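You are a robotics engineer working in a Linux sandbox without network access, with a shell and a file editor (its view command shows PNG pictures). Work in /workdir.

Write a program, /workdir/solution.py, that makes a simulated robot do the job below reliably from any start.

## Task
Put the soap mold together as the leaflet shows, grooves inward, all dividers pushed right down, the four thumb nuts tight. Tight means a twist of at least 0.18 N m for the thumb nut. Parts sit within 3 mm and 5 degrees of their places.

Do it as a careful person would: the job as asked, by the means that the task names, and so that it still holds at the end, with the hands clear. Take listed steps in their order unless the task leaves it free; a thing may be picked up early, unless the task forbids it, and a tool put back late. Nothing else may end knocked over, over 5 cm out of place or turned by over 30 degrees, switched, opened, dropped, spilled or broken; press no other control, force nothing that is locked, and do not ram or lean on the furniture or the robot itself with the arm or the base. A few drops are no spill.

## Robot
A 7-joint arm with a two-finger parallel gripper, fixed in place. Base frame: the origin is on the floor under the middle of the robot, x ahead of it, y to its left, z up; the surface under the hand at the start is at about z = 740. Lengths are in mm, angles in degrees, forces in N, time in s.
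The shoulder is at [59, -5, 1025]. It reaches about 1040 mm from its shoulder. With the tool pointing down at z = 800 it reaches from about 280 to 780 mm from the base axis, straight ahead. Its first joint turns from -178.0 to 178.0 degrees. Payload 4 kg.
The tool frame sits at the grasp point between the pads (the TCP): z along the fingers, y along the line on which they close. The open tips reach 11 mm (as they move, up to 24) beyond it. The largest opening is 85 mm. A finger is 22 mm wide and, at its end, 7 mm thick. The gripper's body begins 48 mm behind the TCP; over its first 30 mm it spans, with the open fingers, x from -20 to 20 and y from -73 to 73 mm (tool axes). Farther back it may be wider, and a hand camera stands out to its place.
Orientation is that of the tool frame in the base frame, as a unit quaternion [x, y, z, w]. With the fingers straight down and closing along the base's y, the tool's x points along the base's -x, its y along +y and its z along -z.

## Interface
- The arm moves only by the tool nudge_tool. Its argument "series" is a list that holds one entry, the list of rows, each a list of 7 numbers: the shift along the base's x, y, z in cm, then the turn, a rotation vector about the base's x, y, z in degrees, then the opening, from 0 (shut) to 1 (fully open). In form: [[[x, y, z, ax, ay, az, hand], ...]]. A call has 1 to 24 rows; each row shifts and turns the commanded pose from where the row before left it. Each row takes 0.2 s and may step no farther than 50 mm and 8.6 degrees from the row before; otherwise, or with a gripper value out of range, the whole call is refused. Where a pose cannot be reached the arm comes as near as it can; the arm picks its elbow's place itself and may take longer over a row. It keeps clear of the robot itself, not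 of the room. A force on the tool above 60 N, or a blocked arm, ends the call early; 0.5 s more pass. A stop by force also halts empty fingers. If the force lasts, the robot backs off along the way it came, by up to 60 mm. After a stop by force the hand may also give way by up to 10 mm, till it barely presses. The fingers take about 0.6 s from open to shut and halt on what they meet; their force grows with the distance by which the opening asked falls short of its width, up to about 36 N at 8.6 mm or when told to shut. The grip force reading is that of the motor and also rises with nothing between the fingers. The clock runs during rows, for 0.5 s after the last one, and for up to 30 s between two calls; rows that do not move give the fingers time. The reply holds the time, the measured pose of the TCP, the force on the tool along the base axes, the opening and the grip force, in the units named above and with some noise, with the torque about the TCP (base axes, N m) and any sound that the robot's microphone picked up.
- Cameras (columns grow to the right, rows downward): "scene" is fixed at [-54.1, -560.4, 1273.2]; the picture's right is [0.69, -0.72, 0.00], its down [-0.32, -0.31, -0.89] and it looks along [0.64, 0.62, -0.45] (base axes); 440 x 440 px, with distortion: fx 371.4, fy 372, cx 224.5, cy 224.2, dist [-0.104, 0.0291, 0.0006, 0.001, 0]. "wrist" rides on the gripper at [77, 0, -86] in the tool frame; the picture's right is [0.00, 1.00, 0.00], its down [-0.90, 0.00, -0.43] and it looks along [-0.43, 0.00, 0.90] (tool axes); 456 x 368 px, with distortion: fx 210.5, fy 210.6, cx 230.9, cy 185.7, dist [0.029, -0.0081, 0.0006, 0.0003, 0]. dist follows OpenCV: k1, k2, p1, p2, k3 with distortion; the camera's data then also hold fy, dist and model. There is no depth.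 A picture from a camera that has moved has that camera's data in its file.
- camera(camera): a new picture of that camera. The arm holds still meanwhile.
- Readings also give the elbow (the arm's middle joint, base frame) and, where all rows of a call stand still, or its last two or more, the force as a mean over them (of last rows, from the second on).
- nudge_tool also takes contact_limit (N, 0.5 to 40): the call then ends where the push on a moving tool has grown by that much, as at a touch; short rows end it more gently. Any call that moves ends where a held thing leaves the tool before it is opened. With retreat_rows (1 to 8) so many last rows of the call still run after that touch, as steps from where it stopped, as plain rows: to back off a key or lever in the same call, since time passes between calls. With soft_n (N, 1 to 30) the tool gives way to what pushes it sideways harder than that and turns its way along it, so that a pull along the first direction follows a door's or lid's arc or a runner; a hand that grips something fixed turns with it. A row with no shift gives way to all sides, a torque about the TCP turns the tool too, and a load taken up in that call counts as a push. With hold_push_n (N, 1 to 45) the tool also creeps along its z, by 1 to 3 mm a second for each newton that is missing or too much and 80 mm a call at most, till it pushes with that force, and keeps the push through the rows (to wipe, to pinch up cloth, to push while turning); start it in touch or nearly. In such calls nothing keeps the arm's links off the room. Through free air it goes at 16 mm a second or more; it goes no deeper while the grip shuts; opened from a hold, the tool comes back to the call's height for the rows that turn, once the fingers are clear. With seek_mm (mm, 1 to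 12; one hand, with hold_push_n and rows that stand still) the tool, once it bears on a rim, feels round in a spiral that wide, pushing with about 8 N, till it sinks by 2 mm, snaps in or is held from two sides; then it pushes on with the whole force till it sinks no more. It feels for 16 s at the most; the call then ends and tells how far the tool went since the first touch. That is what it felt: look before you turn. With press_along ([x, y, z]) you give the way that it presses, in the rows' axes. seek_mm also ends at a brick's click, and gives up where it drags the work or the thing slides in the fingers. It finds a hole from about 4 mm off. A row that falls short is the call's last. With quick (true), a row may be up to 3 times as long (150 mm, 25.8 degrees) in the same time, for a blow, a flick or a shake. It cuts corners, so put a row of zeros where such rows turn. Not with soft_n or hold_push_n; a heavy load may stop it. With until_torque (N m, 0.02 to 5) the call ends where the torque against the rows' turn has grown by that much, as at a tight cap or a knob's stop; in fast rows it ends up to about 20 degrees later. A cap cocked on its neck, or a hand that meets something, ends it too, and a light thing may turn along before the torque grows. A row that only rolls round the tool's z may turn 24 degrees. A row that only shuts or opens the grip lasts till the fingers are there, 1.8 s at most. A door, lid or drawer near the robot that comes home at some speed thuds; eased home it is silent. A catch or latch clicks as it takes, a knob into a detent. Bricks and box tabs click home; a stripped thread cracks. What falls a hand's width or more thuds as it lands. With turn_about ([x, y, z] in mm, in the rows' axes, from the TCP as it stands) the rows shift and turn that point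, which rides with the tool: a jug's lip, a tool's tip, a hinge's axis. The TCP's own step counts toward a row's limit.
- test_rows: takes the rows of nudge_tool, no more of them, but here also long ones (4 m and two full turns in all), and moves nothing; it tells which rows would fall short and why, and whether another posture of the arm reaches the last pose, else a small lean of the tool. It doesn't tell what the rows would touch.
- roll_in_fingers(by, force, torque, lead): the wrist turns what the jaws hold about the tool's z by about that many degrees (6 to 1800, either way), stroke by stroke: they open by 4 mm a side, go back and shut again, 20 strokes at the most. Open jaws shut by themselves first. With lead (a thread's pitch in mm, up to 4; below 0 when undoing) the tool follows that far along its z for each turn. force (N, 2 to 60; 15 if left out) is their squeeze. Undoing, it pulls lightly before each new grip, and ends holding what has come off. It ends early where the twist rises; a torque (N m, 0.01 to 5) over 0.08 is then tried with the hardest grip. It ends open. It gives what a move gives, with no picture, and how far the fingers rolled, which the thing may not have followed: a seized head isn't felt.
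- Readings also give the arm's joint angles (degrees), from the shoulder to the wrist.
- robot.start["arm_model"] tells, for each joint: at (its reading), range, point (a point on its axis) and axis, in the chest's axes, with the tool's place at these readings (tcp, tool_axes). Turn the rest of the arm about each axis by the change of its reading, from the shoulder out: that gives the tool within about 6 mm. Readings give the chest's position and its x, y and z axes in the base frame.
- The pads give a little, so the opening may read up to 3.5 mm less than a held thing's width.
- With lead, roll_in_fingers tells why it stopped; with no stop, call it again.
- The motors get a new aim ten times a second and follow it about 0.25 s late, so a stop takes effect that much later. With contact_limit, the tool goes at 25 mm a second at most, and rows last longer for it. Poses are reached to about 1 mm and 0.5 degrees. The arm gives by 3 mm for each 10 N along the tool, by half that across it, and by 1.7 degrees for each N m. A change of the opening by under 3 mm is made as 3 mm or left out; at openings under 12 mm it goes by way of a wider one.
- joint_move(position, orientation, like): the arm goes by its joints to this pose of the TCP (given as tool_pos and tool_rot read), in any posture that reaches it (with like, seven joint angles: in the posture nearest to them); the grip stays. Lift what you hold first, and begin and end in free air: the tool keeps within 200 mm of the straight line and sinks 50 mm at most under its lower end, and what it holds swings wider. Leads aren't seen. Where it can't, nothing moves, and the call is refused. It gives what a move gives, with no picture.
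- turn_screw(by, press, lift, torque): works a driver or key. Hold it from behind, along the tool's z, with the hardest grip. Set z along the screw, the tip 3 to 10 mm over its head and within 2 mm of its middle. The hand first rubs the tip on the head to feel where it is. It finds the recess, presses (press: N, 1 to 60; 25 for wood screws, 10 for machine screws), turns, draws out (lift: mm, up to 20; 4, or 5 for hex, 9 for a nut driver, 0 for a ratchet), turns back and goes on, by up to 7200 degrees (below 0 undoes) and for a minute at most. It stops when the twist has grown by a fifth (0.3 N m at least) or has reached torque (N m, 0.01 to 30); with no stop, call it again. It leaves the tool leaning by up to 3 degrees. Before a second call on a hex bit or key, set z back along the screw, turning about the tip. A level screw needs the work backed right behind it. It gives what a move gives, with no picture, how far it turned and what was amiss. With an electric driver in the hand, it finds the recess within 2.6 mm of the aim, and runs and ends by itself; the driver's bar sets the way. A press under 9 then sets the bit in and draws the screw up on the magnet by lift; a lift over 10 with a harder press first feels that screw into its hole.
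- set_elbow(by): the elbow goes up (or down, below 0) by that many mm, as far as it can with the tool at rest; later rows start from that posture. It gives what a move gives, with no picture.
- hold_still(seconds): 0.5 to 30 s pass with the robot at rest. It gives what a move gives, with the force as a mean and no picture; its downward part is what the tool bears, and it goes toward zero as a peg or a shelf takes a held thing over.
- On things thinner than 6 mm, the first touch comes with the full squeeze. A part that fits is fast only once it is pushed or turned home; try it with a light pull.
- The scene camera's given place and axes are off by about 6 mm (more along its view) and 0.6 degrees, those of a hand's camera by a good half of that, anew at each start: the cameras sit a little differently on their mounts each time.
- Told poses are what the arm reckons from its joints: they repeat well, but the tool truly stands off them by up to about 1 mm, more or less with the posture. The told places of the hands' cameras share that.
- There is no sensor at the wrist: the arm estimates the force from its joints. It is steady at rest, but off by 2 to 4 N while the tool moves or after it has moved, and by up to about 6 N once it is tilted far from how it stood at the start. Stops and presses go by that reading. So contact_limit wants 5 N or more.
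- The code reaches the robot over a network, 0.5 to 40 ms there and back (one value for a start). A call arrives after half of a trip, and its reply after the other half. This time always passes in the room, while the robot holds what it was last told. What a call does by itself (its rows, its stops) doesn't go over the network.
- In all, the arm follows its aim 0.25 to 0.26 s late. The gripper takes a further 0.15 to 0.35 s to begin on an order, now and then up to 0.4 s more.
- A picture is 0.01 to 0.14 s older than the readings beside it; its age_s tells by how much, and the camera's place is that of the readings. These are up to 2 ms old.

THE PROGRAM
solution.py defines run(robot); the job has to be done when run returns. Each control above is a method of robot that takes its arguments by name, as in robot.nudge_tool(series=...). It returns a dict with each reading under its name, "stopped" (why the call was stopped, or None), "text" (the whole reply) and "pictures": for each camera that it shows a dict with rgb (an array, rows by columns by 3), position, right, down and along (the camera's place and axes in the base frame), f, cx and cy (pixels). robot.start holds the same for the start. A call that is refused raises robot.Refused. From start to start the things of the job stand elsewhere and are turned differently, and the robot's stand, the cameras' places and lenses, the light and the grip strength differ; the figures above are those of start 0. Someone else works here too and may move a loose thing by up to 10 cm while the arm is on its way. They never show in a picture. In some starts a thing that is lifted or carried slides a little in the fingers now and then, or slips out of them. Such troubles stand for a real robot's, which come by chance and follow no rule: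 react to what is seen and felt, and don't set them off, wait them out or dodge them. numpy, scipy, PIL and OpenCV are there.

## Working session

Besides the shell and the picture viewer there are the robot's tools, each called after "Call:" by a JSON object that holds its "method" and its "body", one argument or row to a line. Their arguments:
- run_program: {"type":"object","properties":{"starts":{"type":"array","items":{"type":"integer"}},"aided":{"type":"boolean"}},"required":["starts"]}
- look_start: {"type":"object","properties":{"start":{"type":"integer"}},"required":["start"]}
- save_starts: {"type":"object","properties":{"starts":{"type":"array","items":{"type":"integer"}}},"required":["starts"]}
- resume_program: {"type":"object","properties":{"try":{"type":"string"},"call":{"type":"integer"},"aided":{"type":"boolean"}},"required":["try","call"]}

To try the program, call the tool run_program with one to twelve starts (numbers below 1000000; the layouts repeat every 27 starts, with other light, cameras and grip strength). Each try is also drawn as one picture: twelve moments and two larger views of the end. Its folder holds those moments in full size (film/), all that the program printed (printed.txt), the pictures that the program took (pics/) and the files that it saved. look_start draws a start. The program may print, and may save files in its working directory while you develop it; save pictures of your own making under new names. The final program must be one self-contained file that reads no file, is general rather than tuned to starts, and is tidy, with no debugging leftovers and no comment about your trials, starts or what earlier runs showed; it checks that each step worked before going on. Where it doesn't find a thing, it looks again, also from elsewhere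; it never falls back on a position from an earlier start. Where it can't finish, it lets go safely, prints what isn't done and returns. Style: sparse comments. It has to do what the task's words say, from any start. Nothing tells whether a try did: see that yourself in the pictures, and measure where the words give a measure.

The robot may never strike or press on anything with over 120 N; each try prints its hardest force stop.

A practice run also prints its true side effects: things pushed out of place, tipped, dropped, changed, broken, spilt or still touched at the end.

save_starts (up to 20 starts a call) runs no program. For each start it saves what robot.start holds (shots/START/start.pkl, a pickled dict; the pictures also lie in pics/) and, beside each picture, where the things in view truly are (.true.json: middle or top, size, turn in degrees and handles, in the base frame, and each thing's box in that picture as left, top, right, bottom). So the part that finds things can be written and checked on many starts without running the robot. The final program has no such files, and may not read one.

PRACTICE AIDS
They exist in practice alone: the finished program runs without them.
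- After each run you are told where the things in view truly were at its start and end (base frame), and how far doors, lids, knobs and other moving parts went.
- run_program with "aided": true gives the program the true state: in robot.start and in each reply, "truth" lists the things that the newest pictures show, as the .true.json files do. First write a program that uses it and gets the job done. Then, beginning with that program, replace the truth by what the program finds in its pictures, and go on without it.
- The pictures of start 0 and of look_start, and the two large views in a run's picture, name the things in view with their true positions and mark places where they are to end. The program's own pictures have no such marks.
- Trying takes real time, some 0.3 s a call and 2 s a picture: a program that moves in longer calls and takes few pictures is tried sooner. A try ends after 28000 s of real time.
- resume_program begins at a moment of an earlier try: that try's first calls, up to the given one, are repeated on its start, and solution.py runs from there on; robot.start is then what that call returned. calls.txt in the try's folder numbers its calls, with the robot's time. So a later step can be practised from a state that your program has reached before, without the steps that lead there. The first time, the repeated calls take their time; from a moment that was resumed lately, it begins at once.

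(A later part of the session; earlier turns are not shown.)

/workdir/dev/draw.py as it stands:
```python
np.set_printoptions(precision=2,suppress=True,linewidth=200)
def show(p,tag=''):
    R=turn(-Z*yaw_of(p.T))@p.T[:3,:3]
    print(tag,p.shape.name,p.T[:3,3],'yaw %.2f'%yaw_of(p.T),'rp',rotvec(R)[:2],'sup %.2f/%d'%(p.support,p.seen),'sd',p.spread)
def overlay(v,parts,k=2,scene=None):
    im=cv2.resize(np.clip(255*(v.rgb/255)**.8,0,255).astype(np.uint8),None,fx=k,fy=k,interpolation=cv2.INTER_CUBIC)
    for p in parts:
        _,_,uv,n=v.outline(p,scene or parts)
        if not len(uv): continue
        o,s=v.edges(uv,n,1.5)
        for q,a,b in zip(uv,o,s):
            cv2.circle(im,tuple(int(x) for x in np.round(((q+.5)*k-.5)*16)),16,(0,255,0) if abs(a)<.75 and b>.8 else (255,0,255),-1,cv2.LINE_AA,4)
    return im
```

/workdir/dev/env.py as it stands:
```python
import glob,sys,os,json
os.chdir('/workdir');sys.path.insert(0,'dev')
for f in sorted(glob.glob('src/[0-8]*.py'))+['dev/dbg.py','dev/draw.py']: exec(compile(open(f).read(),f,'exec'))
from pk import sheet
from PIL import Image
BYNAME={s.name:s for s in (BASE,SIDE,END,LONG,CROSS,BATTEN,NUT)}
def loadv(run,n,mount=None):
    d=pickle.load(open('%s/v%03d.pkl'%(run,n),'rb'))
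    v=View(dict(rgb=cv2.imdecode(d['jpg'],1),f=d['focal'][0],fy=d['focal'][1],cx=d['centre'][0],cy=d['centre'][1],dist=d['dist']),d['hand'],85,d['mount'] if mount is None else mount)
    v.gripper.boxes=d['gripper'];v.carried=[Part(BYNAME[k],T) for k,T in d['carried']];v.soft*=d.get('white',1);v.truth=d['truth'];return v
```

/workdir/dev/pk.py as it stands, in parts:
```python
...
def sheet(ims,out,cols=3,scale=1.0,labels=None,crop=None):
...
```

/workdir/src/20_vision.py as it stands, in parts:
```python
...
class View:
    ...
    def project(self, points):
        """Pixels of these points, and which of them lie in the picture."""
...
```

```bash
cd /workdir && awk '$1>=367 && $1<=660' runs/014_start10/log.txt | cut -c1-175 | grep -v -E " view |extra|base base|high"
```

```text
 367 === seat 3 end call 232
 375   near end [680.8 465.9 749.6] yaw -1.77 rp [ 0.5 -0. ] sup 0.85/315 | true d [ 0.7 -0.3  1.1] yaw -2 tilt 0
 375   level end [680.8 465.7 749.1] yaw -1.75 rp [0. 0.] sup 0.83/300 | true d [ 0.8 -0.4  0.6] yaw -2 tilt 0 True
 375   plan [ -3.4    0.    38.33   0.   -20.     0.  ] 26.0 0 False
 378   above end [680.7 465.8 749.6] yaw -1.78 rp [ 0.1 -0. ] sup 0.96/82 | true d [ 0.7 -0.2  1.1] yaw -2 tilt 0
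 378   found end [680.8 465.9 749.3] yaw -1.77 rp [0.1 0. ] sup 0.85/383 | true d [ 0.8 -0.2  0.8] yaw -2 tilt 0
 383   gripped [676.2 465.7 787.9] err [-1.16 -0.2   0.27] [ 0.05 -0.06 -0.42] F [-0.5, 1.7, 1.3] [-0.1, 0.04, -0.02] w 9.9 22.6 
 388    true {'name': 'mold end', 'centre': [620.0, 9.0, 879.0], 'size': [173.0, 10.0, 45.0], 'yaw': -2.0, 'tilt': 0, 'foot_top_z': [856.0, 901.0]} mine [621.38   8.67 878.81]
 388   stayed mold [625.7 112.2 749. ] yaw -91.53 rp [0. 0.] sup 0.90/286 | true d [0.6 1.2 0. ] yaw -92 tilt 0 moved [-0.61  0.48  0.01  0.01  0.01  0.08]
 392    settle [-0.5   0.27  0.29 -0.16  0.33  0.12] slid -0.0 F [-0.6  1.1 10.4]
 397     feel 45.0 0 3.3 [-1.2  0. ] lag [0.49 0.32] F [-0.8 -1.4  0. ] [0.12, 0.14, 0.04]
 398     feel 45.0 0 6.0 [-1.2  0. ] lag [-0.99  0.35] F [-0.3 -0.4  0.7] [0.04, 0.02, 0.04]
 399     feel 45.0 1 3.3 [1.2 0. ] lag [-0.35  2.24] F [-3.1  0.9  2.1] [-0.05, 0.33, -0.07]
 401     feel 45.0 1 3.3 [1.5 0.7] lag [-0.4   1.33] F [-5.7  0.7  2.6] [0.09, 0.12, -0.18]
 401     feel 45.0 1 6.0 [1.5 0.7] lag [0.92 2.21] F [-5.6  0.5  4.6] [-0.07, 0.03, -0.14]
 403     feel 45.0 1 3.3 [ 1.5 -0.7] lag [-0.6   1.49] F [-4.5 -0.3  4.2] [-0.14, 0.41, -0.06]
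 404     feel 45.0 1 6.0 [ 1.5 -0.7] lag [0.81 2.5 ] F [-2.5 -0.2  3.7] [0.1, 0.4, -0.11]
 405     feel 45.0 1 3.3 [2.1 0. ] lag [-0.98  1.27] F [-7.1  0.7  2.5] [-0.1, 0.2, -0.06]
 406     feel 45.0 1 6.0 [2.1 0. ] lag [0.29 2.38] F [-7.   1.   4.2] [-0.23, 0.23, -0.1]
 407     feel 45.0 1 3.3 [2.1 1.4] lag [-1.73  1.17] F [-5.4 -0.7  3.6] [0.12, 0.4, 0.0]
 408     feel 45.0 1 6.0 [2.1 1.4] lag [-0.09  1.96] F [-5.5 -0.4  4.3] [0.18, 0.3, 0.08]
 410     feel 45.0 1 3.3 [ 2.1 -1.4] lag [-0.52  1.41] F [-2.4  0.8  1.4] [-0.09, 0.53, -0.1]
 410     feel 45.0 1 6.0 [ 2.1 -1.4] lag [1.59 1.6 ] F [-3.8  0.9  3.2] [0.06, 0.26, -0.02]
 412     feel 45.0 1 3.3 [2.9 0.4] lag [-0.52  1.4 ] F [-4.5  1.3  3.7] [-0.11, 0.4, -0.18]
 413     feel 45.0 1 6.0 [2.9 0.4] lag [1.01 2.11] F [-5.7  1.3  3.5] [-0.21, 0.03, -0.2]
 414     feel 45.0 1 3.3 [ 2.9 -0.4] lag [-1.06  1.3 ] F [-4.7  0.3 -0.1] [0.05, 0.07, -0.06]
 415     feel 45.0 1 6.0 [ 2.9 -0.4] lag [0.3  2.16] F [-5.2 -0.2  3.4] [0.16, 0.15, 0.14]
 416     feel 45.0 1 3.3 [2.4 2.1] lag [-0.31  1.57] F [-5.9 -0.1  1.4] [0.09, 0.2, 0.04]
 417     feel 45.0 1 6.0 [2.4 2.1] lag [0.98 2.31] F [-5.6 -0.4  3. ] [0.0, 0.1, 0.02]
 419     feel 45.0 1 3.3 [ 2.4 -2.1] lag [0.01 0.74] F [-4.2  0.3  2.6] [-0.02, 0.42, 0.01]
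 419     feel 45.0 1 6.0 [ 2.4 -2.1] lag [0.92 2.17] F [-5.6  0.3  4.6] [0.0, 0.43, -0.02]
 421     feel 45.0 1 3.3 [3.7 1. ] lag [-0.89  1.13] F [-4.6  0.4  2.6] [0.05, 0.33, -0.03]
 422     feel 45.0 1 6.0 [3.7 1. ] lag [0.65 1.66] F [-5.4 -0.2  2. ] [0.03, -0.01, 0.0]
 423     feel 45.0 1 3.3 [ 3.7 -1. ] lag [-1.02 -0.43] F [-0.2 -0.7  1.1] [0.15, 0.12, 0.01]
 424     feel 45.0 1 6.0 [ 3.7 -1. ] lag [-0.53 -0.29] F [-1.2 -0.4  1. ] [0.09, -0.02, 0.08]
 425     step 37.0 lag [2.07 1.21] F [4.1 0.5 1.6] [-0.04, -0.03, 0.07]
 425     step 35.0 lag [2.87 2.01] F [3.5 0.5 2.7] [-0.02, 0.08, -0.01]
 426     step 33.0 lag [3.55 2.36] F [2.5 0.4 2.1] [-0.06, -0.13, 0.1]
 426    FAILED {'name': 'mold end', 'centre': [624.0, -5.0, 829.0], 'size': [173.0, 10.0, 45.0], 'yaw': -2.0, 'tilt': 3, 'foot_top_z': [803.0, 856.0]} mine [623.28  -4.72 825.
 432   track mold [626.8 110.2 748.9] yaw -91.39 rp [-0.   0.1] sup 0.62/1888 | true d [-0.2 -0.9 -0.1] yaw -91 tilt 0 moved [ 1.28  1.7  -0.1  -0.04  0.15  0.22]
 441    settle [-0.38 -0.97  5.14  0.18 -0.17  0.03] slid -7.3 F [-2.5  3.  13. ]
 448    true {'name': 'mold end', 'centre': [627.0, 7.0, 877.0], 'size': [173.0, 10.0, 45.0], 'yaw': -2.0, 'tilt': 0, 'foot_top_z': [855.0, 900.0]} mine [626.     6.59 877.88]
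 448   stayed mold [627.8 111.1 748.9] yaw -91.17 rp [-0.  0.] sup 0.88/253 | true d [ 0.8  0.1 -0.1] yaw -91 tilt 0 moved [-0.6  -0.62 -0.03 -0.    0.01  0.1 ]
 453    settle [-1.28  1.04 -0.21 -0.14  0.93  0.09] slid -7.2 F [-1.4  0.3  8.5]
 457     feel 45.0 0 3.3 [-1.2  0. ] lag [-0.98 -0.09] F [-0.3  0.3 -0.4] [-0.02, 0.0, -0.05]
 458     feel 45.0 0 6.0 [-1.2  0. ] lag [-1.31  0.57] F [ 0.5  0.5 -0.1] [0.02, 0.05, -0.01]
 460     feel 45.0 1 3.3 [1.2 0. ] lag [-1.44  0.66] F [-1.1  0.2  0.4] [0.1, 0.03, 0.02]
 460     feel 45.0 1 6.0 [1.2 0. ] lag [-0.5  0.6] F [-1.3 -0.9  0.6] [0.12, 0.03, -0.06]
 461     step 37.0 lag [-0.5  0.6] F [-0.7 -0.7 -0.4] [0.22, -0.01, 0.03]
 462     step 35.0 lag [-1.27  0.14] F [-1.1 -1.6 -0.5] [0.22, -0.16, 0.15]
 462     step 33.0 lag [-1.77 -0.36] F [-1.8 -0.6 -1.1] [0.05, -0.26, 0.11]
 466     sink (0, 0) level 4.7 lag [0. 0.] F [-0.7 -0.4  0.5]
 469     sink (0, 0.6) level 6.0 lag [0. 0.] F [-1.1 -1.1  1. ]
 471     sink (0, -0.6) level 6.8 lag [0. 0.] F [-3.1  0.9  2.3]
 473     sink (0.7, 0) level 6.1 lag [0. 0.] F [-2.3  0.2 -1. ]
 476     sink (-0.7, 0) level 5.4 lag [0. 0.] F [-1.3  3.4 -0.4]
 478     sink (0, 1.2) level 5.7 lag [0. 0.] F [-2.  -0.1  1.9]
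 480     sink (0, -1.2) level 6.7 lag [0. 0.] F [-1.5  2.7  0.4]
 483     sink (0.7, 0.9) level 6.1 lag [0. 0.] F [-1.3 -0.2  1.5]
 485     sink (-0.7, -0.9) level 5.2 lag [0. 0.] F [-1.4  1.7 -0.7]
 488     sink (0.7, -0.9) level 6.8 lag [0. 0.] F [-3.4  0.3  2.9]
 490     sink (-0.7, 0.9) level 5.1 lag [0. 0.] F [-2.5  0.  -0.3]
 492     sink (1.4, 0) level 6.9 lag [0. 0.] F [-5.1 -0.3  2.7]
 495     sink (-1.4, 0) level 4.9 lag [0. 0.] F [-1.4  1.1  0.2]
 495    FAILED {'name': 'mold end', 'centre': [625.0, -6.0, 794.0], 'size': [173.0, 10.0, 45.0], 'yaw': -1.0, 'tilt': 0, 'foot_top_z': [771.0, 817.0]} mine [624.22  -5.53 794.
 501   track mold [629.3 109.9 748.8] yaw -90.96 rp [-0. -0.] sup 0.73/1844 | true d [ 1.3 -0.1 -0.2] yaw -91 tilt 0 moved [ 0.52  0.86 -0.11 -0.01 -0.02  0.3 ]
 511    settle [-0.19  1.07  0.45 -0.1   0.49 -0.06] slid -7.7 F [-2.8  0.5 11.8]
 518    true {'name': 'mold end', 'centre': [628.0, 7.0, 878.0], 'size': [173.0, 10.0, 45.0], 'yaw': -1.0, 'tilt': 0, 'foot_top_z': [855.0, 901.0]} mine [627.09   7.09 878.84]
 518   stayed mold [628.4 110.6 749. ] yaw -91.09 rp [0. 0.] sup 0.88/261 | true d [ 0.4  0.6 -0. ] yaw -91 tilt 0 moved [-0.57 -1.02 -0.01  0.    0.01  0.07]
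 522    FAILED {'name': 'mold end', 'centre': [628.0, 7.0, 828.0], 'size': [173.0, 10.0, 45.0], 'yaw': -1.0, 'tilt': 5, 'foot_top_z': [798.0, 857.0]} mine [627.81   7.28 828.1
 529   track mold [628.9 110.5 748.9] yaw -90.99 rp [-0. -0.] sup 0.73/1846 | true d [ 0.9  0.5 -0.1] yaw -91 tilt 0 moved [-0.45 -0.57 -0.11 -0.03 -0.03  0.17]
 538    settle [-0.84 -0.14  0.5   0.11  0.   -0.18] slid -8.2 F [-1.1 -0.3 11.3]
 546    true {'name': 'mold end', 'centre': [628.0, 7.0, 878.0], 'size': [173.0, 10.0, 45.0], 'yaw': -1.0, 'tilt': 0, 'foot_top_z': [855.0, 901.0]} mine [626.81   6.86 878.16]
 546   stayed mold [628.3 110.4 748.9] yaw -90.96 rp [-0.  0.] sup 0.89/227 | true d [ 0.3  0.4 -0.1] yaw -91 tilt 0 moved [ 0.23 -0.57 -0.02 -0.    0.01  0.22]
 549    FAILED {'name': 'mold end', 'centre': [628.0, 7.0, 827.0], 'size': [173.0, 10.0, 45.0], 'yaw': -1.0, 'tilt': 5, 'foot_top_z': [797.0, 857.0]} mine [628.13   7.54 827.7
 556   track mold [628.7 110.3 748.9] yaw -91.09 rp [-0.1 -0. ] sup 0.74/1844 | true d [ 0.8  0.3 -0.1] yaw -91 tilt 0 moved [ 0.36 -0.16 -0.09 -0.06 -0.01  0.1 ]
 566    settle [ 0.42  0.13  0.49  0.08  0.18 -0.2 ] slid -8.7 F [-2.9 -1.2 12.7]
 573    true {'name': 'mold end', 'centre': [628.0, 7.0, 878.0], 'size': [173.0, 10.0, 45.0], 'yaw': -1.0, 'tilt': 0, 'foot_top_z': [855.0, 901.0]} mine [626.99   7.63 877.94]
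 573   stayed mold [627.8 111.2 749. ] yaw -91.00 rp [-0.  0.] sup 0.89/175 | true d [-0.2  1.2 -0. ] yaw -91 tilt 0 moved [-0.7  -0.93 -0.01 -0.    0.    0.29]
 577    FAILED {'name': 'mold end', 'centre': [628.0, 7.0, 828.0], 'size': [173.0, 10.0, 45.0], 'yaw': -1.0, 'tilt': 5, 'foot_top_z': [798.0, 857.0]} mine [628.19   7.31 828.1
 584   track mold [628.3 110.  748.8] yaw -91.00 rp [-0.1 -0. ] sup 0.72/1858 | true d [ 0.3  0.1 -0.2] yaw -91 tilt 0 moved [ 0.45 -0.47 -0.21 -0.06 -0.03  0.28]
 584 RETRY the end does not go in
 591   laid down [674.4 466.  778.8] err [ 1.67 -0.06 -0.12] [-0.01  0.15  0.07] F [-0.5, 0.1, 6.2] [-0.02, 0.22, -0.19] w 9.9 22.2 
 602   track mold [628.4 109.9 748.8] yaw -90.98 rp [ 0.  -0.1] sup 0.69/1596 | true d [ 0.3 -0.  -0.2] yaw -91 tilt 0 moved [ 0.3  -0.01 -0.18  0.02 -0.08  0.24]
 612 === seat 3 end call 406
 619   near end [682.7 465.8 749.7] yaw -1.80 rp [0.5 0.3] sup 0.86/312 | true d [0.8 0.6 1.2] yaw -2 tilt 0
 619   level end [683.  465.6 749.1] yaw -1.76 rp [0.1 0. ] sup 0.86/295 | true d [1.  0.6 0.6] yaw -2 tilt 0 True
 619   plan [ -3.4    0.    38.33   0.   -20.     0.  ] 26.0 0 False
 622   above end [682.6 465.4 749.3] yaw -1.83 rp [0.1 0. ] sup 0.98/83 | true d [0.6 0.4 0.8] yaw -2 tilt 0
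 622   found end [682.7 465.4 749.2] yaw -1.81 rp [0.1 0. ] sup 0.88/380 | true d [0.7 0.4 0.7] yaw -2 tilt 0
 628   gripped [679.7 465.4 787.7] err [ 0.42 -0.08  0.12] [-0.14  0.3   0.06] F [-0.3, 1.0, 1.4] [-0.05, 0.09, -0.01] w 9.9 23.0 
 634    true {'name': 'mold end', 'centre': [626.0, 7.0, 878.0], 'size': [173.0, 10.0, 45.0], 'yaw': -2.0, 'tilt': 0, 'foot_top_z': [855.0, 901.0]} mine [625.84   7.33 878.02]
 634   stayed mold [628.8 110.1 749. ] yaw -91.18 rp [-0.  0.] sup 0.92/218 | true d [0.8 0.1 0. ] yaw -91 tilt 0 moved [-0.02  0.54  0.01 -0.    0.01 -0.07]
 638    settle [-0.84  0.16  0.46 -0.05  0.1   0.04] slid -0.3 F [-1.4  0.9 10.1]
 643     feel 45.0 0 3.3 [-1.2  0. ] lag [-0.41 -0.59] F [-0.1  0.5  1.2] [-0.08, 0.09, -0.05]
 643     feel 45.0 0 6.0 [-1.2  0. ] lag [-0.2   0.39] F [0.3 0.9 1. ] [-0.12, 0.2, -0.07]
 645     feel 45.0 1 3.3 [1.2 0. ] lag [-0.12  0.7 ] F [0.2 0.1 0.3] [-0.01, 0.04, 0.0]
 646     feel 45.0 1 6.0 [1.2 0. ] lag [ 0.01 -0.01] F [0.6 1.5 1.6] [-0.17, 0.18, -0.06]
 647     step 37.0 lag [-0.37 -0.04] F [0.4 0.8 0.9] [-0.1, 0.14, 0.01]
 647     step 35.0 lag [-0.47 -0.14] F [ 0.3  0.8 -0.4] [-0.1, 0.04, 0.01]
 648     step 33.0 lag [0.23 0.56] F [ 1.1 -0.8  0.5] [0.09, 0.22, 0.13]
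 652     sink (0, 0) level 0.0 lag [4.18 3.83] F [-2.2  1.2  7.4]
 653     press level -0.1 lag [10.46  9.38] F [-4.7  1.1 16.3]
 660   track mold [627.9 109.9 749. ] yaw -91.16 rp [ 0.  -0.2] sup 0.68/1811 | true d [-0.1 -0.  -0. ] yaw -91 tilt 0 moved [ 0.2  -0.31 -0.05  0.02 -0.16 -0.04]
```

```bash
cd /workdir && ls -la --time-style=full-iso runs/014_start6/v001.pkl runs/014_start6/job_nut.pkl runs/014_start6/log.txt runs/014_start22/log.txt runs/014_start7/log.txt| cut -c30-; grep -h -A12 "thread" runs/013_start9/log.txt | cut -c1-420 | head -40; grep -n "roll_in" -B12 -A12 runs/013_start9/solution.py | sed -n 1,60p
```

```text
24 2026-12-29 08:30:00.873967686 +0000 runs/014_start22/log.txt
20 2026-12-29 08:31:36.511321929 +0000 runs/014_start6/job_nut.pkl
88 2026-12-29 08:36:42.590480793 +0000 runs/014_start6/log.txt
50 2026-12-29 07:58:28.875224692 +0000 runs/014_start6/v001.pkl
75 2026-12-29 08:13:38.081227736 +0000 runs/014_start7/log.txt
1290-        arm.move(shifted(T, Z * (NUT_H + 3)), step=10)
1291-        rep(arm, '  over stud', arm.aimed)  #DBG
1292-        log('  nut z', (arm.T @ self.grip)[2, 3] - goal[2, 3], 'call', arm.robot.calls)  #DBG
1293-        keep_job(self, 'nut')  #DBG
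1294-        for _ in range(12):
1295-            arm.slide(-Z * 2, step=1)
1296-            rep(arm, '  nut down', arm.aimed)  #DBG
1297-            if arm.T[2, 3] - arm.aimed[2, 3] > 2:
1298-                break
1299-        self.look()
1300-        log('  nut', truth_of('thumb nut', arm.T[:3, 3]))  #DBG
1301-        for _ in range(5):
1302:            arm.reading = arm.robot.roll_in_fingers(by=720, force=15, torque=0.3, lead=1)
1303-            log('  roll', [l for l in arm.reading['text'].split('\n') if l[:4] not in ('ches', 'elbo', 'join')])  #DBG
1304-            arm.aimed, arm.asked = arm.T, arm.opening
1305-            self.look()
1306-            log('  nut', truth_of('thumb nut', arm.T[:3, 3]))  #DBG
1307-            if arm.reading['stopped']:
1308-                break
1309-        seat.part = self.release()
1310-        seat.part.T = goal
1311-        self.check_mold()
1312-        raise Trouble('enough')
1313-
1314-    def run(self):
```

```bash
cd /workdir && awk '$1>=792' runs/014_start22/log.txt | cut -c1-175 | grep -v -E "extra|base base|high|track"
```

```text
 792   PRESS side [0.1 0.1]
 792 === seat 11 nut call 537
 796       view 104 call 539
 798       view 105 call 541
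 798   near nut [382.1 213.3 751.5] yaw 0.04 rp [ -0.3 -71.2] sup 0.55/143 | true d [-4.   0.3  0.9] yaw -88 tilt 90
 798     cand nut [371.4 213.4 752.7] yaw -1.03 rp [ 1. 87.] sup 0.72/107 | true d [-0.1  0.1  0.1] yaw -88 tilt 90
 798     cand nut [358.6 312.1 755.4] yaw 179.22 rp [ 0.6 81. ] sup 0.43/88 | true d [-27.8  99.3   3.6] yaw -88 tilt 90
 798   level nut [371.4 213.5 752.4] yaw -1.07 rp [ 1.5 87. ] sup 0.72/105 | true d [-0.1  0.1 -0.2] yaw -88 tilt 90 False
 801       view 106 call 543
 801   above nut [371.8 213.6 751.7] yaw -1.36 rp [ 1.2 86.9] sup 0.61/71 | true d [ 0.3  0.2 -0.9] yaw -88 tilt 90
 801   found nut [371.8 213.4 751.7] yaw -1.15 rp [ 0.3 86.6] sup 0.68/177 | true d [ 0.3  0.3 -0.9] yaw -88 tilt 90
 807   gripped [378.6 213.1 769.5] err [-0.62 -0.18  0.23] [ 0.42 -0.01 -0.21] F [0.9, 0.0, 1.1] [0.18, 0.23, -0.28] w 26.4 44.1 
 816   laid down [430.6 215.8 773.3] err [-0.34 -0.08 -0.68] [ 0.31 -0.41  0.09] F [0.1, -2.3, 3.5] [0.42, 0.29, 0.21] w 26.0 43.1 stopped in row 8: the force on the tool chan
 822       view 107 call 555
 824       view 108 call 557
 824   near nut [434.7 216.  754.9] yaw -1.34 rp [ 1.4 87.9] sup 0.40/103 | true d [ 6.1  0.6 -0.8] yaw -111 tilt 180
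 824     cand nut [436.8 214.9 744.5] yaw 0.04 rp [-3.3 -1.4] sup 0.77/88 | true d [ 0.7  0.3 -4. ] yaw -111 tilt 180
 824     cand nut [353.9 329.1 750.4] yaw -86.67 rp [-3.1 89.5] sup 0.42/110 | true d [-81.1 106.6  -5.5] yaw -111 tilt 180
 824   level nut [436.8 215.  743.9] yaw 0.02 rp [-2.4 -1.1] sup 0.82/88 | true d [ 0.7  0.3 -4.6] yaw -111 tilt 180 False
 829       view 109 call 559
 829   above nut [436.3 214.8 744. ] yaw 0.02 rp [-2.4 -1.1] sup 0.50/69 | true d [ 0.1  0.1 -4.5] yaw -111 tilt 180
 829 RETRY the nut is not where it was
 835       view 110 call 563
 837       view 111 call 565
 842       view 112 call 567
 848       view 113 call 569
 848 === seat 11 nut call 569
 852       view 114 call 571
 854       view 115 call 573
 854   near nut [436.7 214.7 744.2] yaw 0.01 rp [-2.  -0.9] sup 0.80/82 | true d [ 0.6 -0.1 -4.3] yaw -111 tilt 180
 854   level nut [436.8 214.7 743.8] yaw 0.02 rp [-2.1 -0.9] sup 0.79/85 | true d [ 0.6 -0.1 -4.7] yaw -111 tilt 180 False
 858       view 116 call 575
 858   above nut [436.2 215.2 743.9] yaw 0.02 rp [-2.1 -0.9] sup 0.47/67 | true d [ 0.1  0.5 -4.6] yaw -111 tilt 180
 858 RETRY the nut is not where it was
 865       view 117 call 579
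 866       view 118 call 581
 872       view 119 call 583
 877       view 120 call 585
 877 === seat 11 nut call 585
 882       view 121 call 587
 883       view 122 call 589
 883   near nut [436.8 214.6 745.4] yaw 0.08 rp [-3.4 -2.2] sup 0.75/93 | true d [ 0.5  0.  -3.1] yaw -111 tilt 180
 883   level nut [436.8 214.7 744.9] yaw 0.07 rp [-2.9 -2. ] sup 0.75/91 | true d [ 0.5  0.1 -3.6] yaw -111 tilt 180 False
 888       view 123 call 591
 888   above nut [436.4 214.3 745. ] yaw 0.07 rp [-2.9 -1.9] sup 0.57/68 | true d [ 0.1 -0.3 -3.5] yaw -111 tilt 180
 888   found nut [436.3 215.  744.7] yaw 0.05 rp [-0.1 -1.5] sup 0.71/145 | true d [ 0.1  0.  -3.8] yaw -111 tilt 180
 892   gripped [434.9 212.9 773.3] err [-1.36 -1.12  1.55] [-0.08  0.61  0.12] F [-4.3, -4.0, 5.1] [0.14, 0.12, -0.12] w 27.2 44.2 
 900   laid down [434.  214.3 774.4] err [ 0.32 -0.3  -4.09] [ 0.23  0.46 -0.28] F [1.8, -0.5, 1.8] [0.31, 0.12, 0.02] w 27.2 43.4 
 906       view 124 call 603
 908       view 125 call 605
 908   near nut [434.2 213.9 744.9] yaw 0.02 rp [-2.5 -0.7] sup 0.78/84 | true d [ 0.1  0.2 -3.6] yaw -60 tilt 180
 908   level nut [434.5 214.  744.2] yaw 0.05 rp [-2.  -1.5] sup 0.78/85 | true d [ 0.3  0.3 -4.3] yaw -60 tilt 180 False
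 912       view 126 call 607
 912   above nut [433.9 213.5 744.4] yaw 0.04 rp [-2.  -1.5] sup 0.60/67 | true d [-0.3 -0.2 -4.2] yaw -60 tilt 180
 912   found nut [433.8 214.  744.2] yaw 0.04 rp [ 0.1 -0.8] sup 0.72/138 | true d [-0.3  0.  -4.3] yaw -60 tilt 180
 917   gripped [432.9 212.5 773.1] err [-1.03 -0.76  1.17] [-0.01  0.44  0.04] F [-1.6, -3.0, 5.1] [0.25, 0.35, -0.21] w 27.6 43.9 
 925   laid down [434.  214.7 774.1] err [ 0.12 -0.24 -4.41] [-0.11  0.34 -0.05] F [1.2, -1.0, 1.3] [0.39, 0.26, 0.01] w 27.6 44.2 
 930       view 127 call 619
 932       view 128 call 621
 932   near nut [433.8 214.3 744.6] yaw 0.02 rp [-1.6 -1.1] sup 0.79/77 | true d [ 0.7 -0.5 -3.9] yaw -9 tilt 180
 932   level nut [433.8 214.3 744.2] yaw 0.03 rp [-1.8 -1.4] sup 0.81/81 | true d [ 0.7 -0.5 -4.3] yaw -9 tilt 180 False
 936       view 129 call 623
 936   above nut [433.5 213.9 744.5] yaw 0.05 rp [-1.7 -1.4] sup 0.63/71 | true d [ 0.4 -0.9 -4. ] yaw -9 tilt 180
 936   found nut [433.7 214.6 744.5] yaw 0.03 rp [ 1.2 -2. ] sup 0.73/136 | true d [ 0.4 -0.5 -4. ] yaw -9 tilt 180
 941   gripped [433.8 213.3 773.9] err [ 0.6  -0.15  1.69] [-0.08  0.23 -0.16] F [0.8, -1.4, 4.3] [0.28, 0.19, -0.09] w 28.0 43.3 
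 949   laid down [435.5 216.  774.7] err [ 0.56 -0.33 -4.29] [-0.11  0.46 -0.28] F [0.5, -1.7, 0.9] [0.39, 0.17, -0.07] w 28.0 43.4 
 955       view 130 call 635
 957       view 131 call 637
 957   near nut [435.1 215.5 745.3] yaw 0.05 rp [-2.8 -2.1] sup 0.78/82 | true d [ 0.9 -0.2 -3.3] yaw 42 tilt 180
 957   level nut [435.1 215.6 744.7] yaw 0.04 rp [-2.3 -1.8] sup 0.79/89 | true d [ 0.9 -0.1 -3.8] yaw 42 tilt 180 False
 961       view 132 call 639
 961   above nut [434.9 214.9 744.9] yaw 0.05 rp [-2.3 -1.8] sup 0.59/67 | true d [ 0.7 -0.8 -3.6] yaw 42 tilt 180
 961   found nut [434.7 215.6 744.4] yaw 0.03 rp [ 0.1 -1.2] sup 0.72/137 | true d [ 0.6 -0.4 -4.1] yaw 42 tilt 180
 966   gripped [433.5 213.6 773.4] err [-1.27 -1.13  1.76] [-0.27  0.48 -0.14] F [-1.2, -2.9, 5.0] [0.13, 0.4, -0.14] w 27.6 43.4 
 974   laid down [433.7 214.4 773.8] err [ 0.01 -0.37 -4.95] [-0.11  0.34 -0.17] F [1.4, -0.9, -0.7] [0.29, 0.32, 0.05] w 27.6 44.0 
 977 RETRY the nut cannot be reached
 982       view 133 call 653
 984       view 134 call 655
 990       view 135 call 657
 995       view 136 call 659
 995 === seat 11 nut call 659
 999       view 137 call 661
1001       view 138 call 663
1001   near nut [434.2 213.9 745.2] yaw 0.02 rp [-2.1 -1.1] sup 0.80/89 | true d [ 0.   0.2 -3.3] yaw 97 tilt 180
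1001   level nut [434.2 214.  744.6] yaw 0.02 rp [-1.8 -1.1] sup 0.78/84 | true d [ 0.1  0.3 -3.9] yaw 97 tilt 180 False
1005       view 139 call 665
1005   above nut [433.6 213.5 744.8] yaw 0.07 rp [-1.8 -1.1] sup 0.58/71 | true d [-0.5 -0.3 -3.7] yaw 97 tilt 180
1005   found nut [433.7 214.1 744.6] yaw 0.02 rp [ 0.5 -1. ] sup 0.70/135 | true d [-0.4  0.  -3.9] yaw 97 tilt 180
1010   gripped [434.1 213.5 773.4] err [0.48 0.32 1.53] [-0.1   0.41 -0.03] F [-0.2, -0.8, 3.2] [0.17, -0.15, -0.14] w 26.0 43.4 
1018   laid down [435.  215.7 774.3] err [ 0.24 -0.49 -4.1 ] [-0.11  0.46 -0.28] F [1.9, 1.6, 1.0] [0.07, 0.27, 0.01] w 26.0 43.7 
1024       view 140 call 677
1026       view 141 call 679
1026   near nut [435.8 215.3 744.2] yaw 0.04 rp [-2.5 -1.7] sup 0.77/87 | true d [ 0.6 -0.4 -4.3] yaw 158 tilt 180
1026   level nut [435.8 215.6 743.7] yaw 0.03 rp [-1.1 -1.5] sup 0.82/82 | true d [ 0.6 -0.3 -4.8] yaw 158 tilt 180 False
1029       view 142 call 681
1029   above nut [435.1 215.1 744. ] yaw 0.03 rp [-1.  -1.5] sup 0.61/68 | true d [-0.  -0.7 -4.5] yaw 158 tilt 180
1029   found nut [435.2 215.2 744.4] yaw 0.03 rp [ 0.1 -1. ] sup 0.74/147 | true d [ 0.1 -0.8 -4.1] yaw 158 tilt 180
1034   gripped [435.6 214.4 773.1] err [ 0.31 -0.37  0.42] [-0.07  0.58  0.01] F [0.4, 1.0, 2.3] [0.1, -0.07, -0.15] w 26.8 43.9 
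1042   laid down [435.1 215.9 773.4] err [ 0.39 -0.05 -4.82] [-0.11  0.57 -0.17] F [1.4, -0.7, 0.6] [0.25, 0.14, 0.02] w 26.8 43.5 
1048       view 143 call 693
1049       view 144 call 695
1049   near nut [434.6 215.6 745.6] yaw -0.01 rp [-1.5  1.2] sup 0.75/83 | true d [-0.3 -0.2 -2.9] yaw -163 tilt 180
1049   level nut [434.6 215.7 745. ] yaw -0.02 rp [-1.1  1.4] sup 0.75/82 | true d [-0.2 -0.2 -3.5] yaw -163 tilt 180 False
1053       view 145 call 697
1053   above nut [434.7 215.8 744.6] yaw -0.01 rp [-1.1  1.3] sup 0.65/62 | true d [-0.2 -0.1 -4. ] yaw -163 tilt 180
1053   found nut [434.6 216.  744.4] yaw -0.02 rp [0.4 1.4] sup 0.75/151 | true d [-0.2 -0.  -4.1] yaw -163 tilt 180
1057   gripped [437.1 213.8 773.2] err [ 2.31 -1.68  1.91] [-0.58 -0.15 -0.06] F [3.2, -3.6, 3.7] [0.08, 0.14, -0.1] w 26.0 43.7 
1065   laid down [436.7 213.8 773.5] err [ 0.21 -0.61 -4.78] [-0.23  0.23 -0.17] F [2.0, -0.8, -0.1] [0.18, 0.31, 0.0] w 26.0 43.9 
1070       view 146 call 709
1072       view 147 call 711
1072   near nut [436.8 213.5 745. ] yaw 0.03 rp [-2.8 -1.3] sup 0.76/86 | true d [ 0.7 -0.2 -3.5] yaw 157 tilt 180
1072   level nut [437.  213.4 744.6] yaw 0.06 rp [-3.5 -1.8] sup 0.75/96 | true d [ 0.8 -0.2 -3.9] yaw 157 tilt 180 False
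1077       view 148 call 713
1077   above nut [436.3 212.7 744.7] yaw 0.09 rp [-3.5 -1.8] sup 0.53/72 | true d [ 0.1 -0.8 -3.8] yaw 157 tilt 180
1077   found nut [436.2 214.  744. ] yaw 0.04 rp [ 2.  -0.8] sup 0.73/146 | true d [ 0.1 -0.2 -4.5] yaw 157 tilt 180
1082   gripped [432.7 209.4 773.6] err [-3.76 -2.47  2.37] [-0.29  1.11  0.01] F [-6.0, -5.9, 10.5] [0.02, 0.49, -0.17] w 27.6 44.0 
1090   laid down [432.3 212.2 775.1] err [-0.25 -0.   -4.58] [-0.23  0.34 -0.17] F [1.3, -0.4, 0.2] [0.16, 0.24, 0.01] w 27.6 43.9 
1093 RETRY the nut cannot be reached
1099       view 149 call 727
1100       view 150 call 729
1106       view 151 call 731
1112       view 152 call 733
1112 === seat 11 nut call 733
1116       view 153 call 735
1118       view 154 call 737
1118   near nut [433.4 215.5 746.5] yaw -90.74 rp [ 5.4 15.7] sup 0.73/115 | true d [ 0.7  1.5 -2.3] yaw -143 tilt 180
1118     cand nut [432.5 213.3 746. ] yaw -0.06 rp [ 6.9 -1. ] sup 0.81/102 | true d [ 0.3  0.4 -2.5] yaw -143 tilt 180
1118     cand nut [364.3 136.7 751.5] yaw 0.20 rp [  2.1 -60.4] sup 0.34/71 | true d [-47.2  29.4  -0.8] yaw -30 tilt 0
1118   level nut [432.  212.7 748.9] yaw -0.06 rp [ 0. -0.] sup 0.74/76 | true d [-0.   0.7  0.4] yaw -143 tilt 180 True
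1121       view 155 call 739
1121   above nut [431.6 211.9 748.7] yaw 0.01 rp [0. 0.] sup 0.55/64 | true d [-0.4 -0.1  0.2] yaw -143 tilt 180
1121   found nut [431.7 212.  748.8] yaw 0.00 rp [-0.  0.] sup 0.67/141 | true d [-0.3 -0.   0.3] yaw -143 tilt 180
1126   gripped [432.1 211.4 774.3] err [ 0.44 -0.56  0.13] [ 0.01  0.34 -0.  ] F [0.1, -0.5, 1.1] [0.3, -0.04, -0.13] w 27.6 44.1 
1130       view 156 call 745
1130    true {'name': 'thumb nut', 'centre': [551.0, 224.0, 856.0], 'size': [28.0, 28.0, 15.0], 'yaw': -117.0, 'tilt': 180, 'foot_top_z': [849.0, 864.0]} mine [551.1  223.97 8
1130   stayed mold [602.1  93.9 749. ] yaw -89.96 rp [0. 0.] sup 0.59/362 | true d [ 1.1 -2.1  0. ] yaw -90 tilt 0 moved [ 0.97  0.05  0.01  0.01  0.04 -0.16]
1134    settle [ 0.01  0.16  0.64 -0.05 -0.36  0.14] slid -0.5 F [-1.1 -1.6  9.3]
1139     feel nut [0 0] level 15.2 F [-0.7 -1.3  8.4]
1140     feel nut [1.3 0. ] level 15.2 F [-0.5 -1.2  8.2]
1142     feel nut [-0.65  1.13] level 14.4 F [-1.3 -0.9  6.4]
1143     feel nut [-0.65 -1.13] level 15.3 F [-0.7 -1.6  6.9]
1145     feel nut [0.65 1.13] level 15.0 F [ 0.3 -1.3  6.7]
1147     feel nut [-1.3  0. ] level 15.0 F [-0.7 -2.3  5.7]
1148     feel nut [ 0.65 -1.13] level 15.0 F [-0.5 -2.   7.3]
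1150     feel nut [2.08 1.2 ] level 14.9 F [-0.8 -2.1  7.6]
1151     feel nut [-2.08  1.2 ] level 11.0 F [3.4 1.1 1.7]
1153     thread level 3.5 F [4.1 1.2 3.1]
1174   roll 288 288.0 None [507.9 224.9 849.6] -108.35341400855066
1246   roll 1728 810.0 None [508.3 224.  858.1] 161.90798218795317
1295    STOP the grip shut on nothing
1295   roll 576 370.0 the grip shut on nothing [509.3 224.  860.6] -27.24191528837784
1295   screwed 1468.0 False
1298       view 157 call 768
1300       view 158 call 770
1306       view 159 call 772
1311       view 160 call 774
1319   PRESS nut [0.21]
```

```bash
cd /workdir && for s in 9 1; do grep -E "nut down|roll|  nut |nut z" runs/013_start$s/log.txt | cut -c1-520; done | tail -40
```

```text
  72   nut z 18.62229914128136 call 38
  73   nut down [457.9 225.8 863.3] err [0.1 0.1 0.1] [-0.03  0.11  0.13] F [-1.0, 1.1, -1.6] [-0.23, -0.27, 0.03] w 25.5 39.8 
  74   nut down [458.1 225.8 861.4] err [0.3 0.1 0.2] [-0.03  0.11  0.13] F [-1.4, 0.3, -1.4] [-0.08, -0.27, 0.03] w 25.5 39.8 
  75   nut down [458.2 225.7 860.1] err [ 0.4 -0.   0.9] [-0.03  0.11  0.13] F [-2.5, 0.9, -1.3] [-0.15, -0.4, 0.07] w 25.5 39.2 
  76   nut down [458.1 225.8 857.9] err [0.3 0.1 0.7] [-0.03  0.11  0.13] F [-1.2, -1.1, -3.1] [0.16, -0.15, 0.05] w 25.5 39.7 
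  78   nut down [458.3 225.9 855.5] err [0.5 0.2 0.3] [-0.03  0.11  0.13] F [1.1, 1.4, -1.0] [-0.26, 0.09, -0.03] w 25.5 39.4 
  79   nut down [458.5 225.8 853.6] err [0.7 0.1 0.4] [-0.03  0.11  0.13] F [-2.5, 1.1, 0.2] [-0.15, -0.43, -0.06] w 25.5 40.3 
  80   nut down [458.7 226.  851.4] err [0.9 0.3 0.2] [-0.03  0.11  0.13] F [-1.7, 1.3, -0.1] [-0.15, -0.29, -0.08] w 25.5 40.0 
  81   nut down [458.6 225.9 849.3] err [0.8 0.2 0.1] [-0.16  0.19  0.13] F [-1.3, -0.2, -2.2] [-0.06, -0.25, -0.04] w 25.5 40.2 
  82   nut down [458.6 225.9 849.3] err [0.8 0.2 2.1] [-0.16  0.19  0.13] F [-1.9, -0.5, 1.3] [-0.07, -0.26, -0.05] w 25.5 39.7 
  82   nut {'name': 'thumb nut', 'centre': [458.0, 225.0, 835.0], 'size': [28.0, 28.0, 15.0], 'yaw': 93.0, 'tilt': 0, 'foot_top_z': [828.0, 843.0]}
 132   roll ['time_s: 132.0', 'tool_pos: [457.7, 225.6, 846.8]', 'tool_rot: [-0.225, 0.974, 0.0, 0.0]', 'contact_force: [-0.6, -0.1, 0.2]', 'mean force: [-0.7, -0.14, 0.16]', 'ft_torque: [0.04, -0.1, -0.12]', 'grip_width: 38.7', 'gripper_force: 0.1', 'fingers rolled: 720.0', 'strokes: 5']
 132   nut {'name': 'thumb nut', 'centre': [458.0, 225.0, 833.0], 'size': [28.0, 28.0, 15.0], 'yaw': 93.0, 'tilt': 0, 'foot_top_z': [826.0, 841.0]}
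 191   roll ['time_s: 191.5', 'tool_pos: [457.8, 226.5, 845.4]', 'tool_rot: [-0.223, 0.975, -0.003, 0.004]', 'contact_force: [-1.3, 2.0, -2.8]', 'mean force: [-1.31, 1.87, -2.62]', 'ft_torque: [-0.39, -0.26, -0.07]', 'grip_width: 38.7', 'gripper_force: 0.0', 'fingers rolled: 720.0', 'strokes: 5']
 191   nut {'name': 'thumb nut', 'centre': [458.0, 226.0, 831.0], 'size': [28.0, 28.0, 15.0], 'yaw': 93.0, 'tilt': 0, 'foot_top_z': [824.0, 839.0]}
 259   roll ['time_s: 259.3', 'tool_pos: [457.5, 226.2, 843.7]', 'tool_rot: [-0.588, 0.809, -0.008, -0.004]', 'contact_force: [-0.8, -1.2, -1.8]', 'mean force: [-1.26, -1.33, -1.74]', 'ft_torque: [0.02, -0.12, -0.01]', 'grip_width: 38.7', 'gripper_force: 0.1', 'fingers rolled: 695.0', 'strokes: 6', 'stopped: the twist at the wrist rose to the torque asked for']
 259   nut {'name': 'thumb nut', 'centre': [458.0, 226.0, 829.0], 'size': [28.0, 28.0, 15.0], 'yaw': 95.0, 'tilt': 0, 'foot_top_z': [822.0, 837.0]}
  71   nut z 17.707948458658166 call 38
  72   nut down [458.7 226.1 863.3] err [0.4 0.3 0.1] [-0.11 -0.03  0.04] F [1.1, 1.8, -0.2] [-0.3, 0.08, 0.17] w 27.5 41.5 
  73   nut down [458.5 225.8 861.1] err [ 0.2 -0.  -0.1] [-0.11 -0.03  0.04] F [0.9, 2.3, 0.2] [-0.35, 0.07, 0.21] w 27.5 42.2 
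  74   nut down [458.4 225.9 859.1] err [ 0.1  0.1 -0.1] [-0.11 -0.03  0.04] F [0.2, 0.8, 1.3] [-0.04, -0.04, 0.2] w 27.5 41.5 
  75   nut down [458.7 226.  857.8] err [0.4 0.2 0.6] [-0.11 -0.03  0.04] F [0.0, 0.8, 0.6] [-0.04, -0.09, 0.18] w 27.5 42.2 
  76   nut down [458.5 225.9 855.8] err [0.2 0.1 0.6] [-0.11 -0.03  0.04] F [0.1, 1.1, 1.6] [-0.1, -0.04, 0.14] w 27.5 41.2 
  77   nut down [458.5 226.1 853.2] err [ 0.2  0.3 -0. ] [-0.11 -0.03  0.04] F [0.7, 1.0, 0.6] [-0.08, 0.08, 0.21] w 27.5 41.4 
  78   nut down [458.5 226.1 853.2] err [0.2 0.3 2. ] [-0.22 -0.05  0.04] F [-0.1, 0.2, 5.9] [-0.08, 0.12, 0.21] w 27.5 42.3 
  79   nut down [458.5 226.1 853.2] err [0.2 0.3 4. ] [-0.08 -0.14  0.04] F [-1.0, 0.1, 10.2] [-0.06, 0.16, 0.22] w 27.5 41.8 
  79   nut {'name': 'thumb nut', 'centre': [458.0, 225.0, 835.0], 'size': [28.0, 28.0, 15.0], 'yaw': 108.0, 'tilt': 0, 'foot_top_z': [828.0, 843.0]}
 129   roll ['time_s: 129.6', 'tool_pos: [457.5, 224.4, 852.1]', 'tool_rot: [-0.226, 0.974, 0.006, 0.0]', 'contact_force: [2.5, 0.5, 1.0]', 'mean force: [2.46, 0.42, 1.03]', 'ft_torque: [-0.13, 0.26, -0.02]', 'grip_width: 41.3', 'gripper_force: 0.1', 'fingers rolled: 720.0', 'strokes: 5']
 129   nut {'name': 'thumb nut', 'centre': [458.0, 225.0, 833.0], 'size': [28.0, 28.0, 15.0], 'yaw': 106.0, 'tilt': 0, 'foot_top_z': [826.0, 841.0]}
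 189   roll ['time_s: 189.0', 'tool_pos: [457.6, 224.0, 851.1]', 'tool_rot: [-0.223, 0.975, 0.004, 0.005]', 'contact_force: [0.0, 1.0, -1.5]', 'mean force: [0.04, 0.93, -1.51]', 'ft_torque: [-0.21, -0.06, -0.07]', 'grip_width: 41.3', 'gripper_force: 0.0', 'fingers rolled: 720.0', 'strokes: 5']
 189   nut {'name': 'thumb nut', 'centre': [458.0, 225.0, 831.0], 'size': [28.0, 28.0, 15.0], 'yaw': 95.0, 'tilt': 0, 'foot_top_z': [824.0, 839.0]}
 257   roll ['time_s: 257.9', 'tool_pos: [457.0, 224.1, 850.4]', 'tool_rot: [-0.685, 0.729, -0.001, 0.007]', 'contact_force: [1.1, 2.0, 0.9]', 'mean force: [1.34, 1.77, 0.68]', 'ft_torque: [-0.29, 0.03, -0.08]', 'grip_width: 38.7', 'gripper_force: 0.2', 'fingers rolled: 692.0', 'strokes: 6', 'stopped: the twist at the wrist rose to the torque asked for']
 257   nut {'name': 'thumb nut', 'centre': [458.0, 225.0, 829.0], 'size': [28.0, 28.0, 15.0], 'yaw': 110.0, 'tilt': 0, 'foot_top_z': [822.0, 837.0]}
```

```bash
cd /workdir && cat > dev/crop.py <<'E'
# crop.py run:n,n x,y,z half zoom : crops around a world point
exec(open('/workdir/dev/env.py').read())
ims=[];lab=[]
half,zoom=int(sys.argv[1]),float(sys.argv[2])
for a in sys.argv[3:]:
    r,ns,p=a.split(':');r=glob.glob('runs/*'+r)[0];p=np.array(p.split(','),float)
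    for n in ns.split(','):
        v=loadv(r,int(n));uv=v.project(p[None])[0][0].astype(int)
        im=cv2.copyMakeBorder(v.rgb,200,200,200,200,cv2.BORDER_CONSTANT)[uv[1]+200-half:uv[1]+200+half,uv[0]+200-half:uv[0]+200+half]
        im=(255*(im/255)**0.6).astype(np.uint8)
        ims.append(cv2.resize(im,None,fx=zoom,fy=zoom,interpolation=cv2.INTER_CUBIC));lab.append(r[-7:]+' '+n)
sheet(ims,'v/a.png',min(len(ims),4),1,lab)
E
python3 dev/crop.py 32 4.5 014_start22:104,106:379,213,753 014_start22:107,109:436,215,756 014_start22:108,114:405,107,756 014_start22:158,159:509,224,830; cat dev/pk.py
```

```text
import sys,pickle,numpy as np
from PIL import Image,ImageDraw
def load(f):
    r=pickle.load(open(f,'rb')); p=dict(list(r['pictures'].values())[0]); p['reading']=r.get('reading'); return p
def sheet(ims,out,cols=3,scale=1.0,labels=None,crop=None):
    ims=[Image.fromarray(np.asarray(i).astype(np.uint8)) for i in ims]
    if crop: ims=[i.crop(crop) for i in ims]
    ims=[im.resize((int(im.width*scale),int(im.height*scale)),Image.BICUBIC) for im in ims]
    w=max(i.width for i in ims);h=max(i.height for i in ims)
    W=Image.new('RGB',(w*min(cols,len(ims)),h*((len(ims)+cols-1)//cols)))
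    for i,im in enumerate(ims):
        if labels: ImageDraw.Draw(im).text((3,3),str(labels[i]),fill=(255,0,255))
        W.paste(im,((i%cols)*w,(i//cols)*h))
    W.save(out)
if __name__=='__main__':
    run,out,cols,scale=sys.argv[1:5]
    sheet([load('%s/p_%s.pkl'%(run,n))['rgb'] for n in sys.argv[5:]],out,int(cols),float(scale),sys.argv[5:])
```

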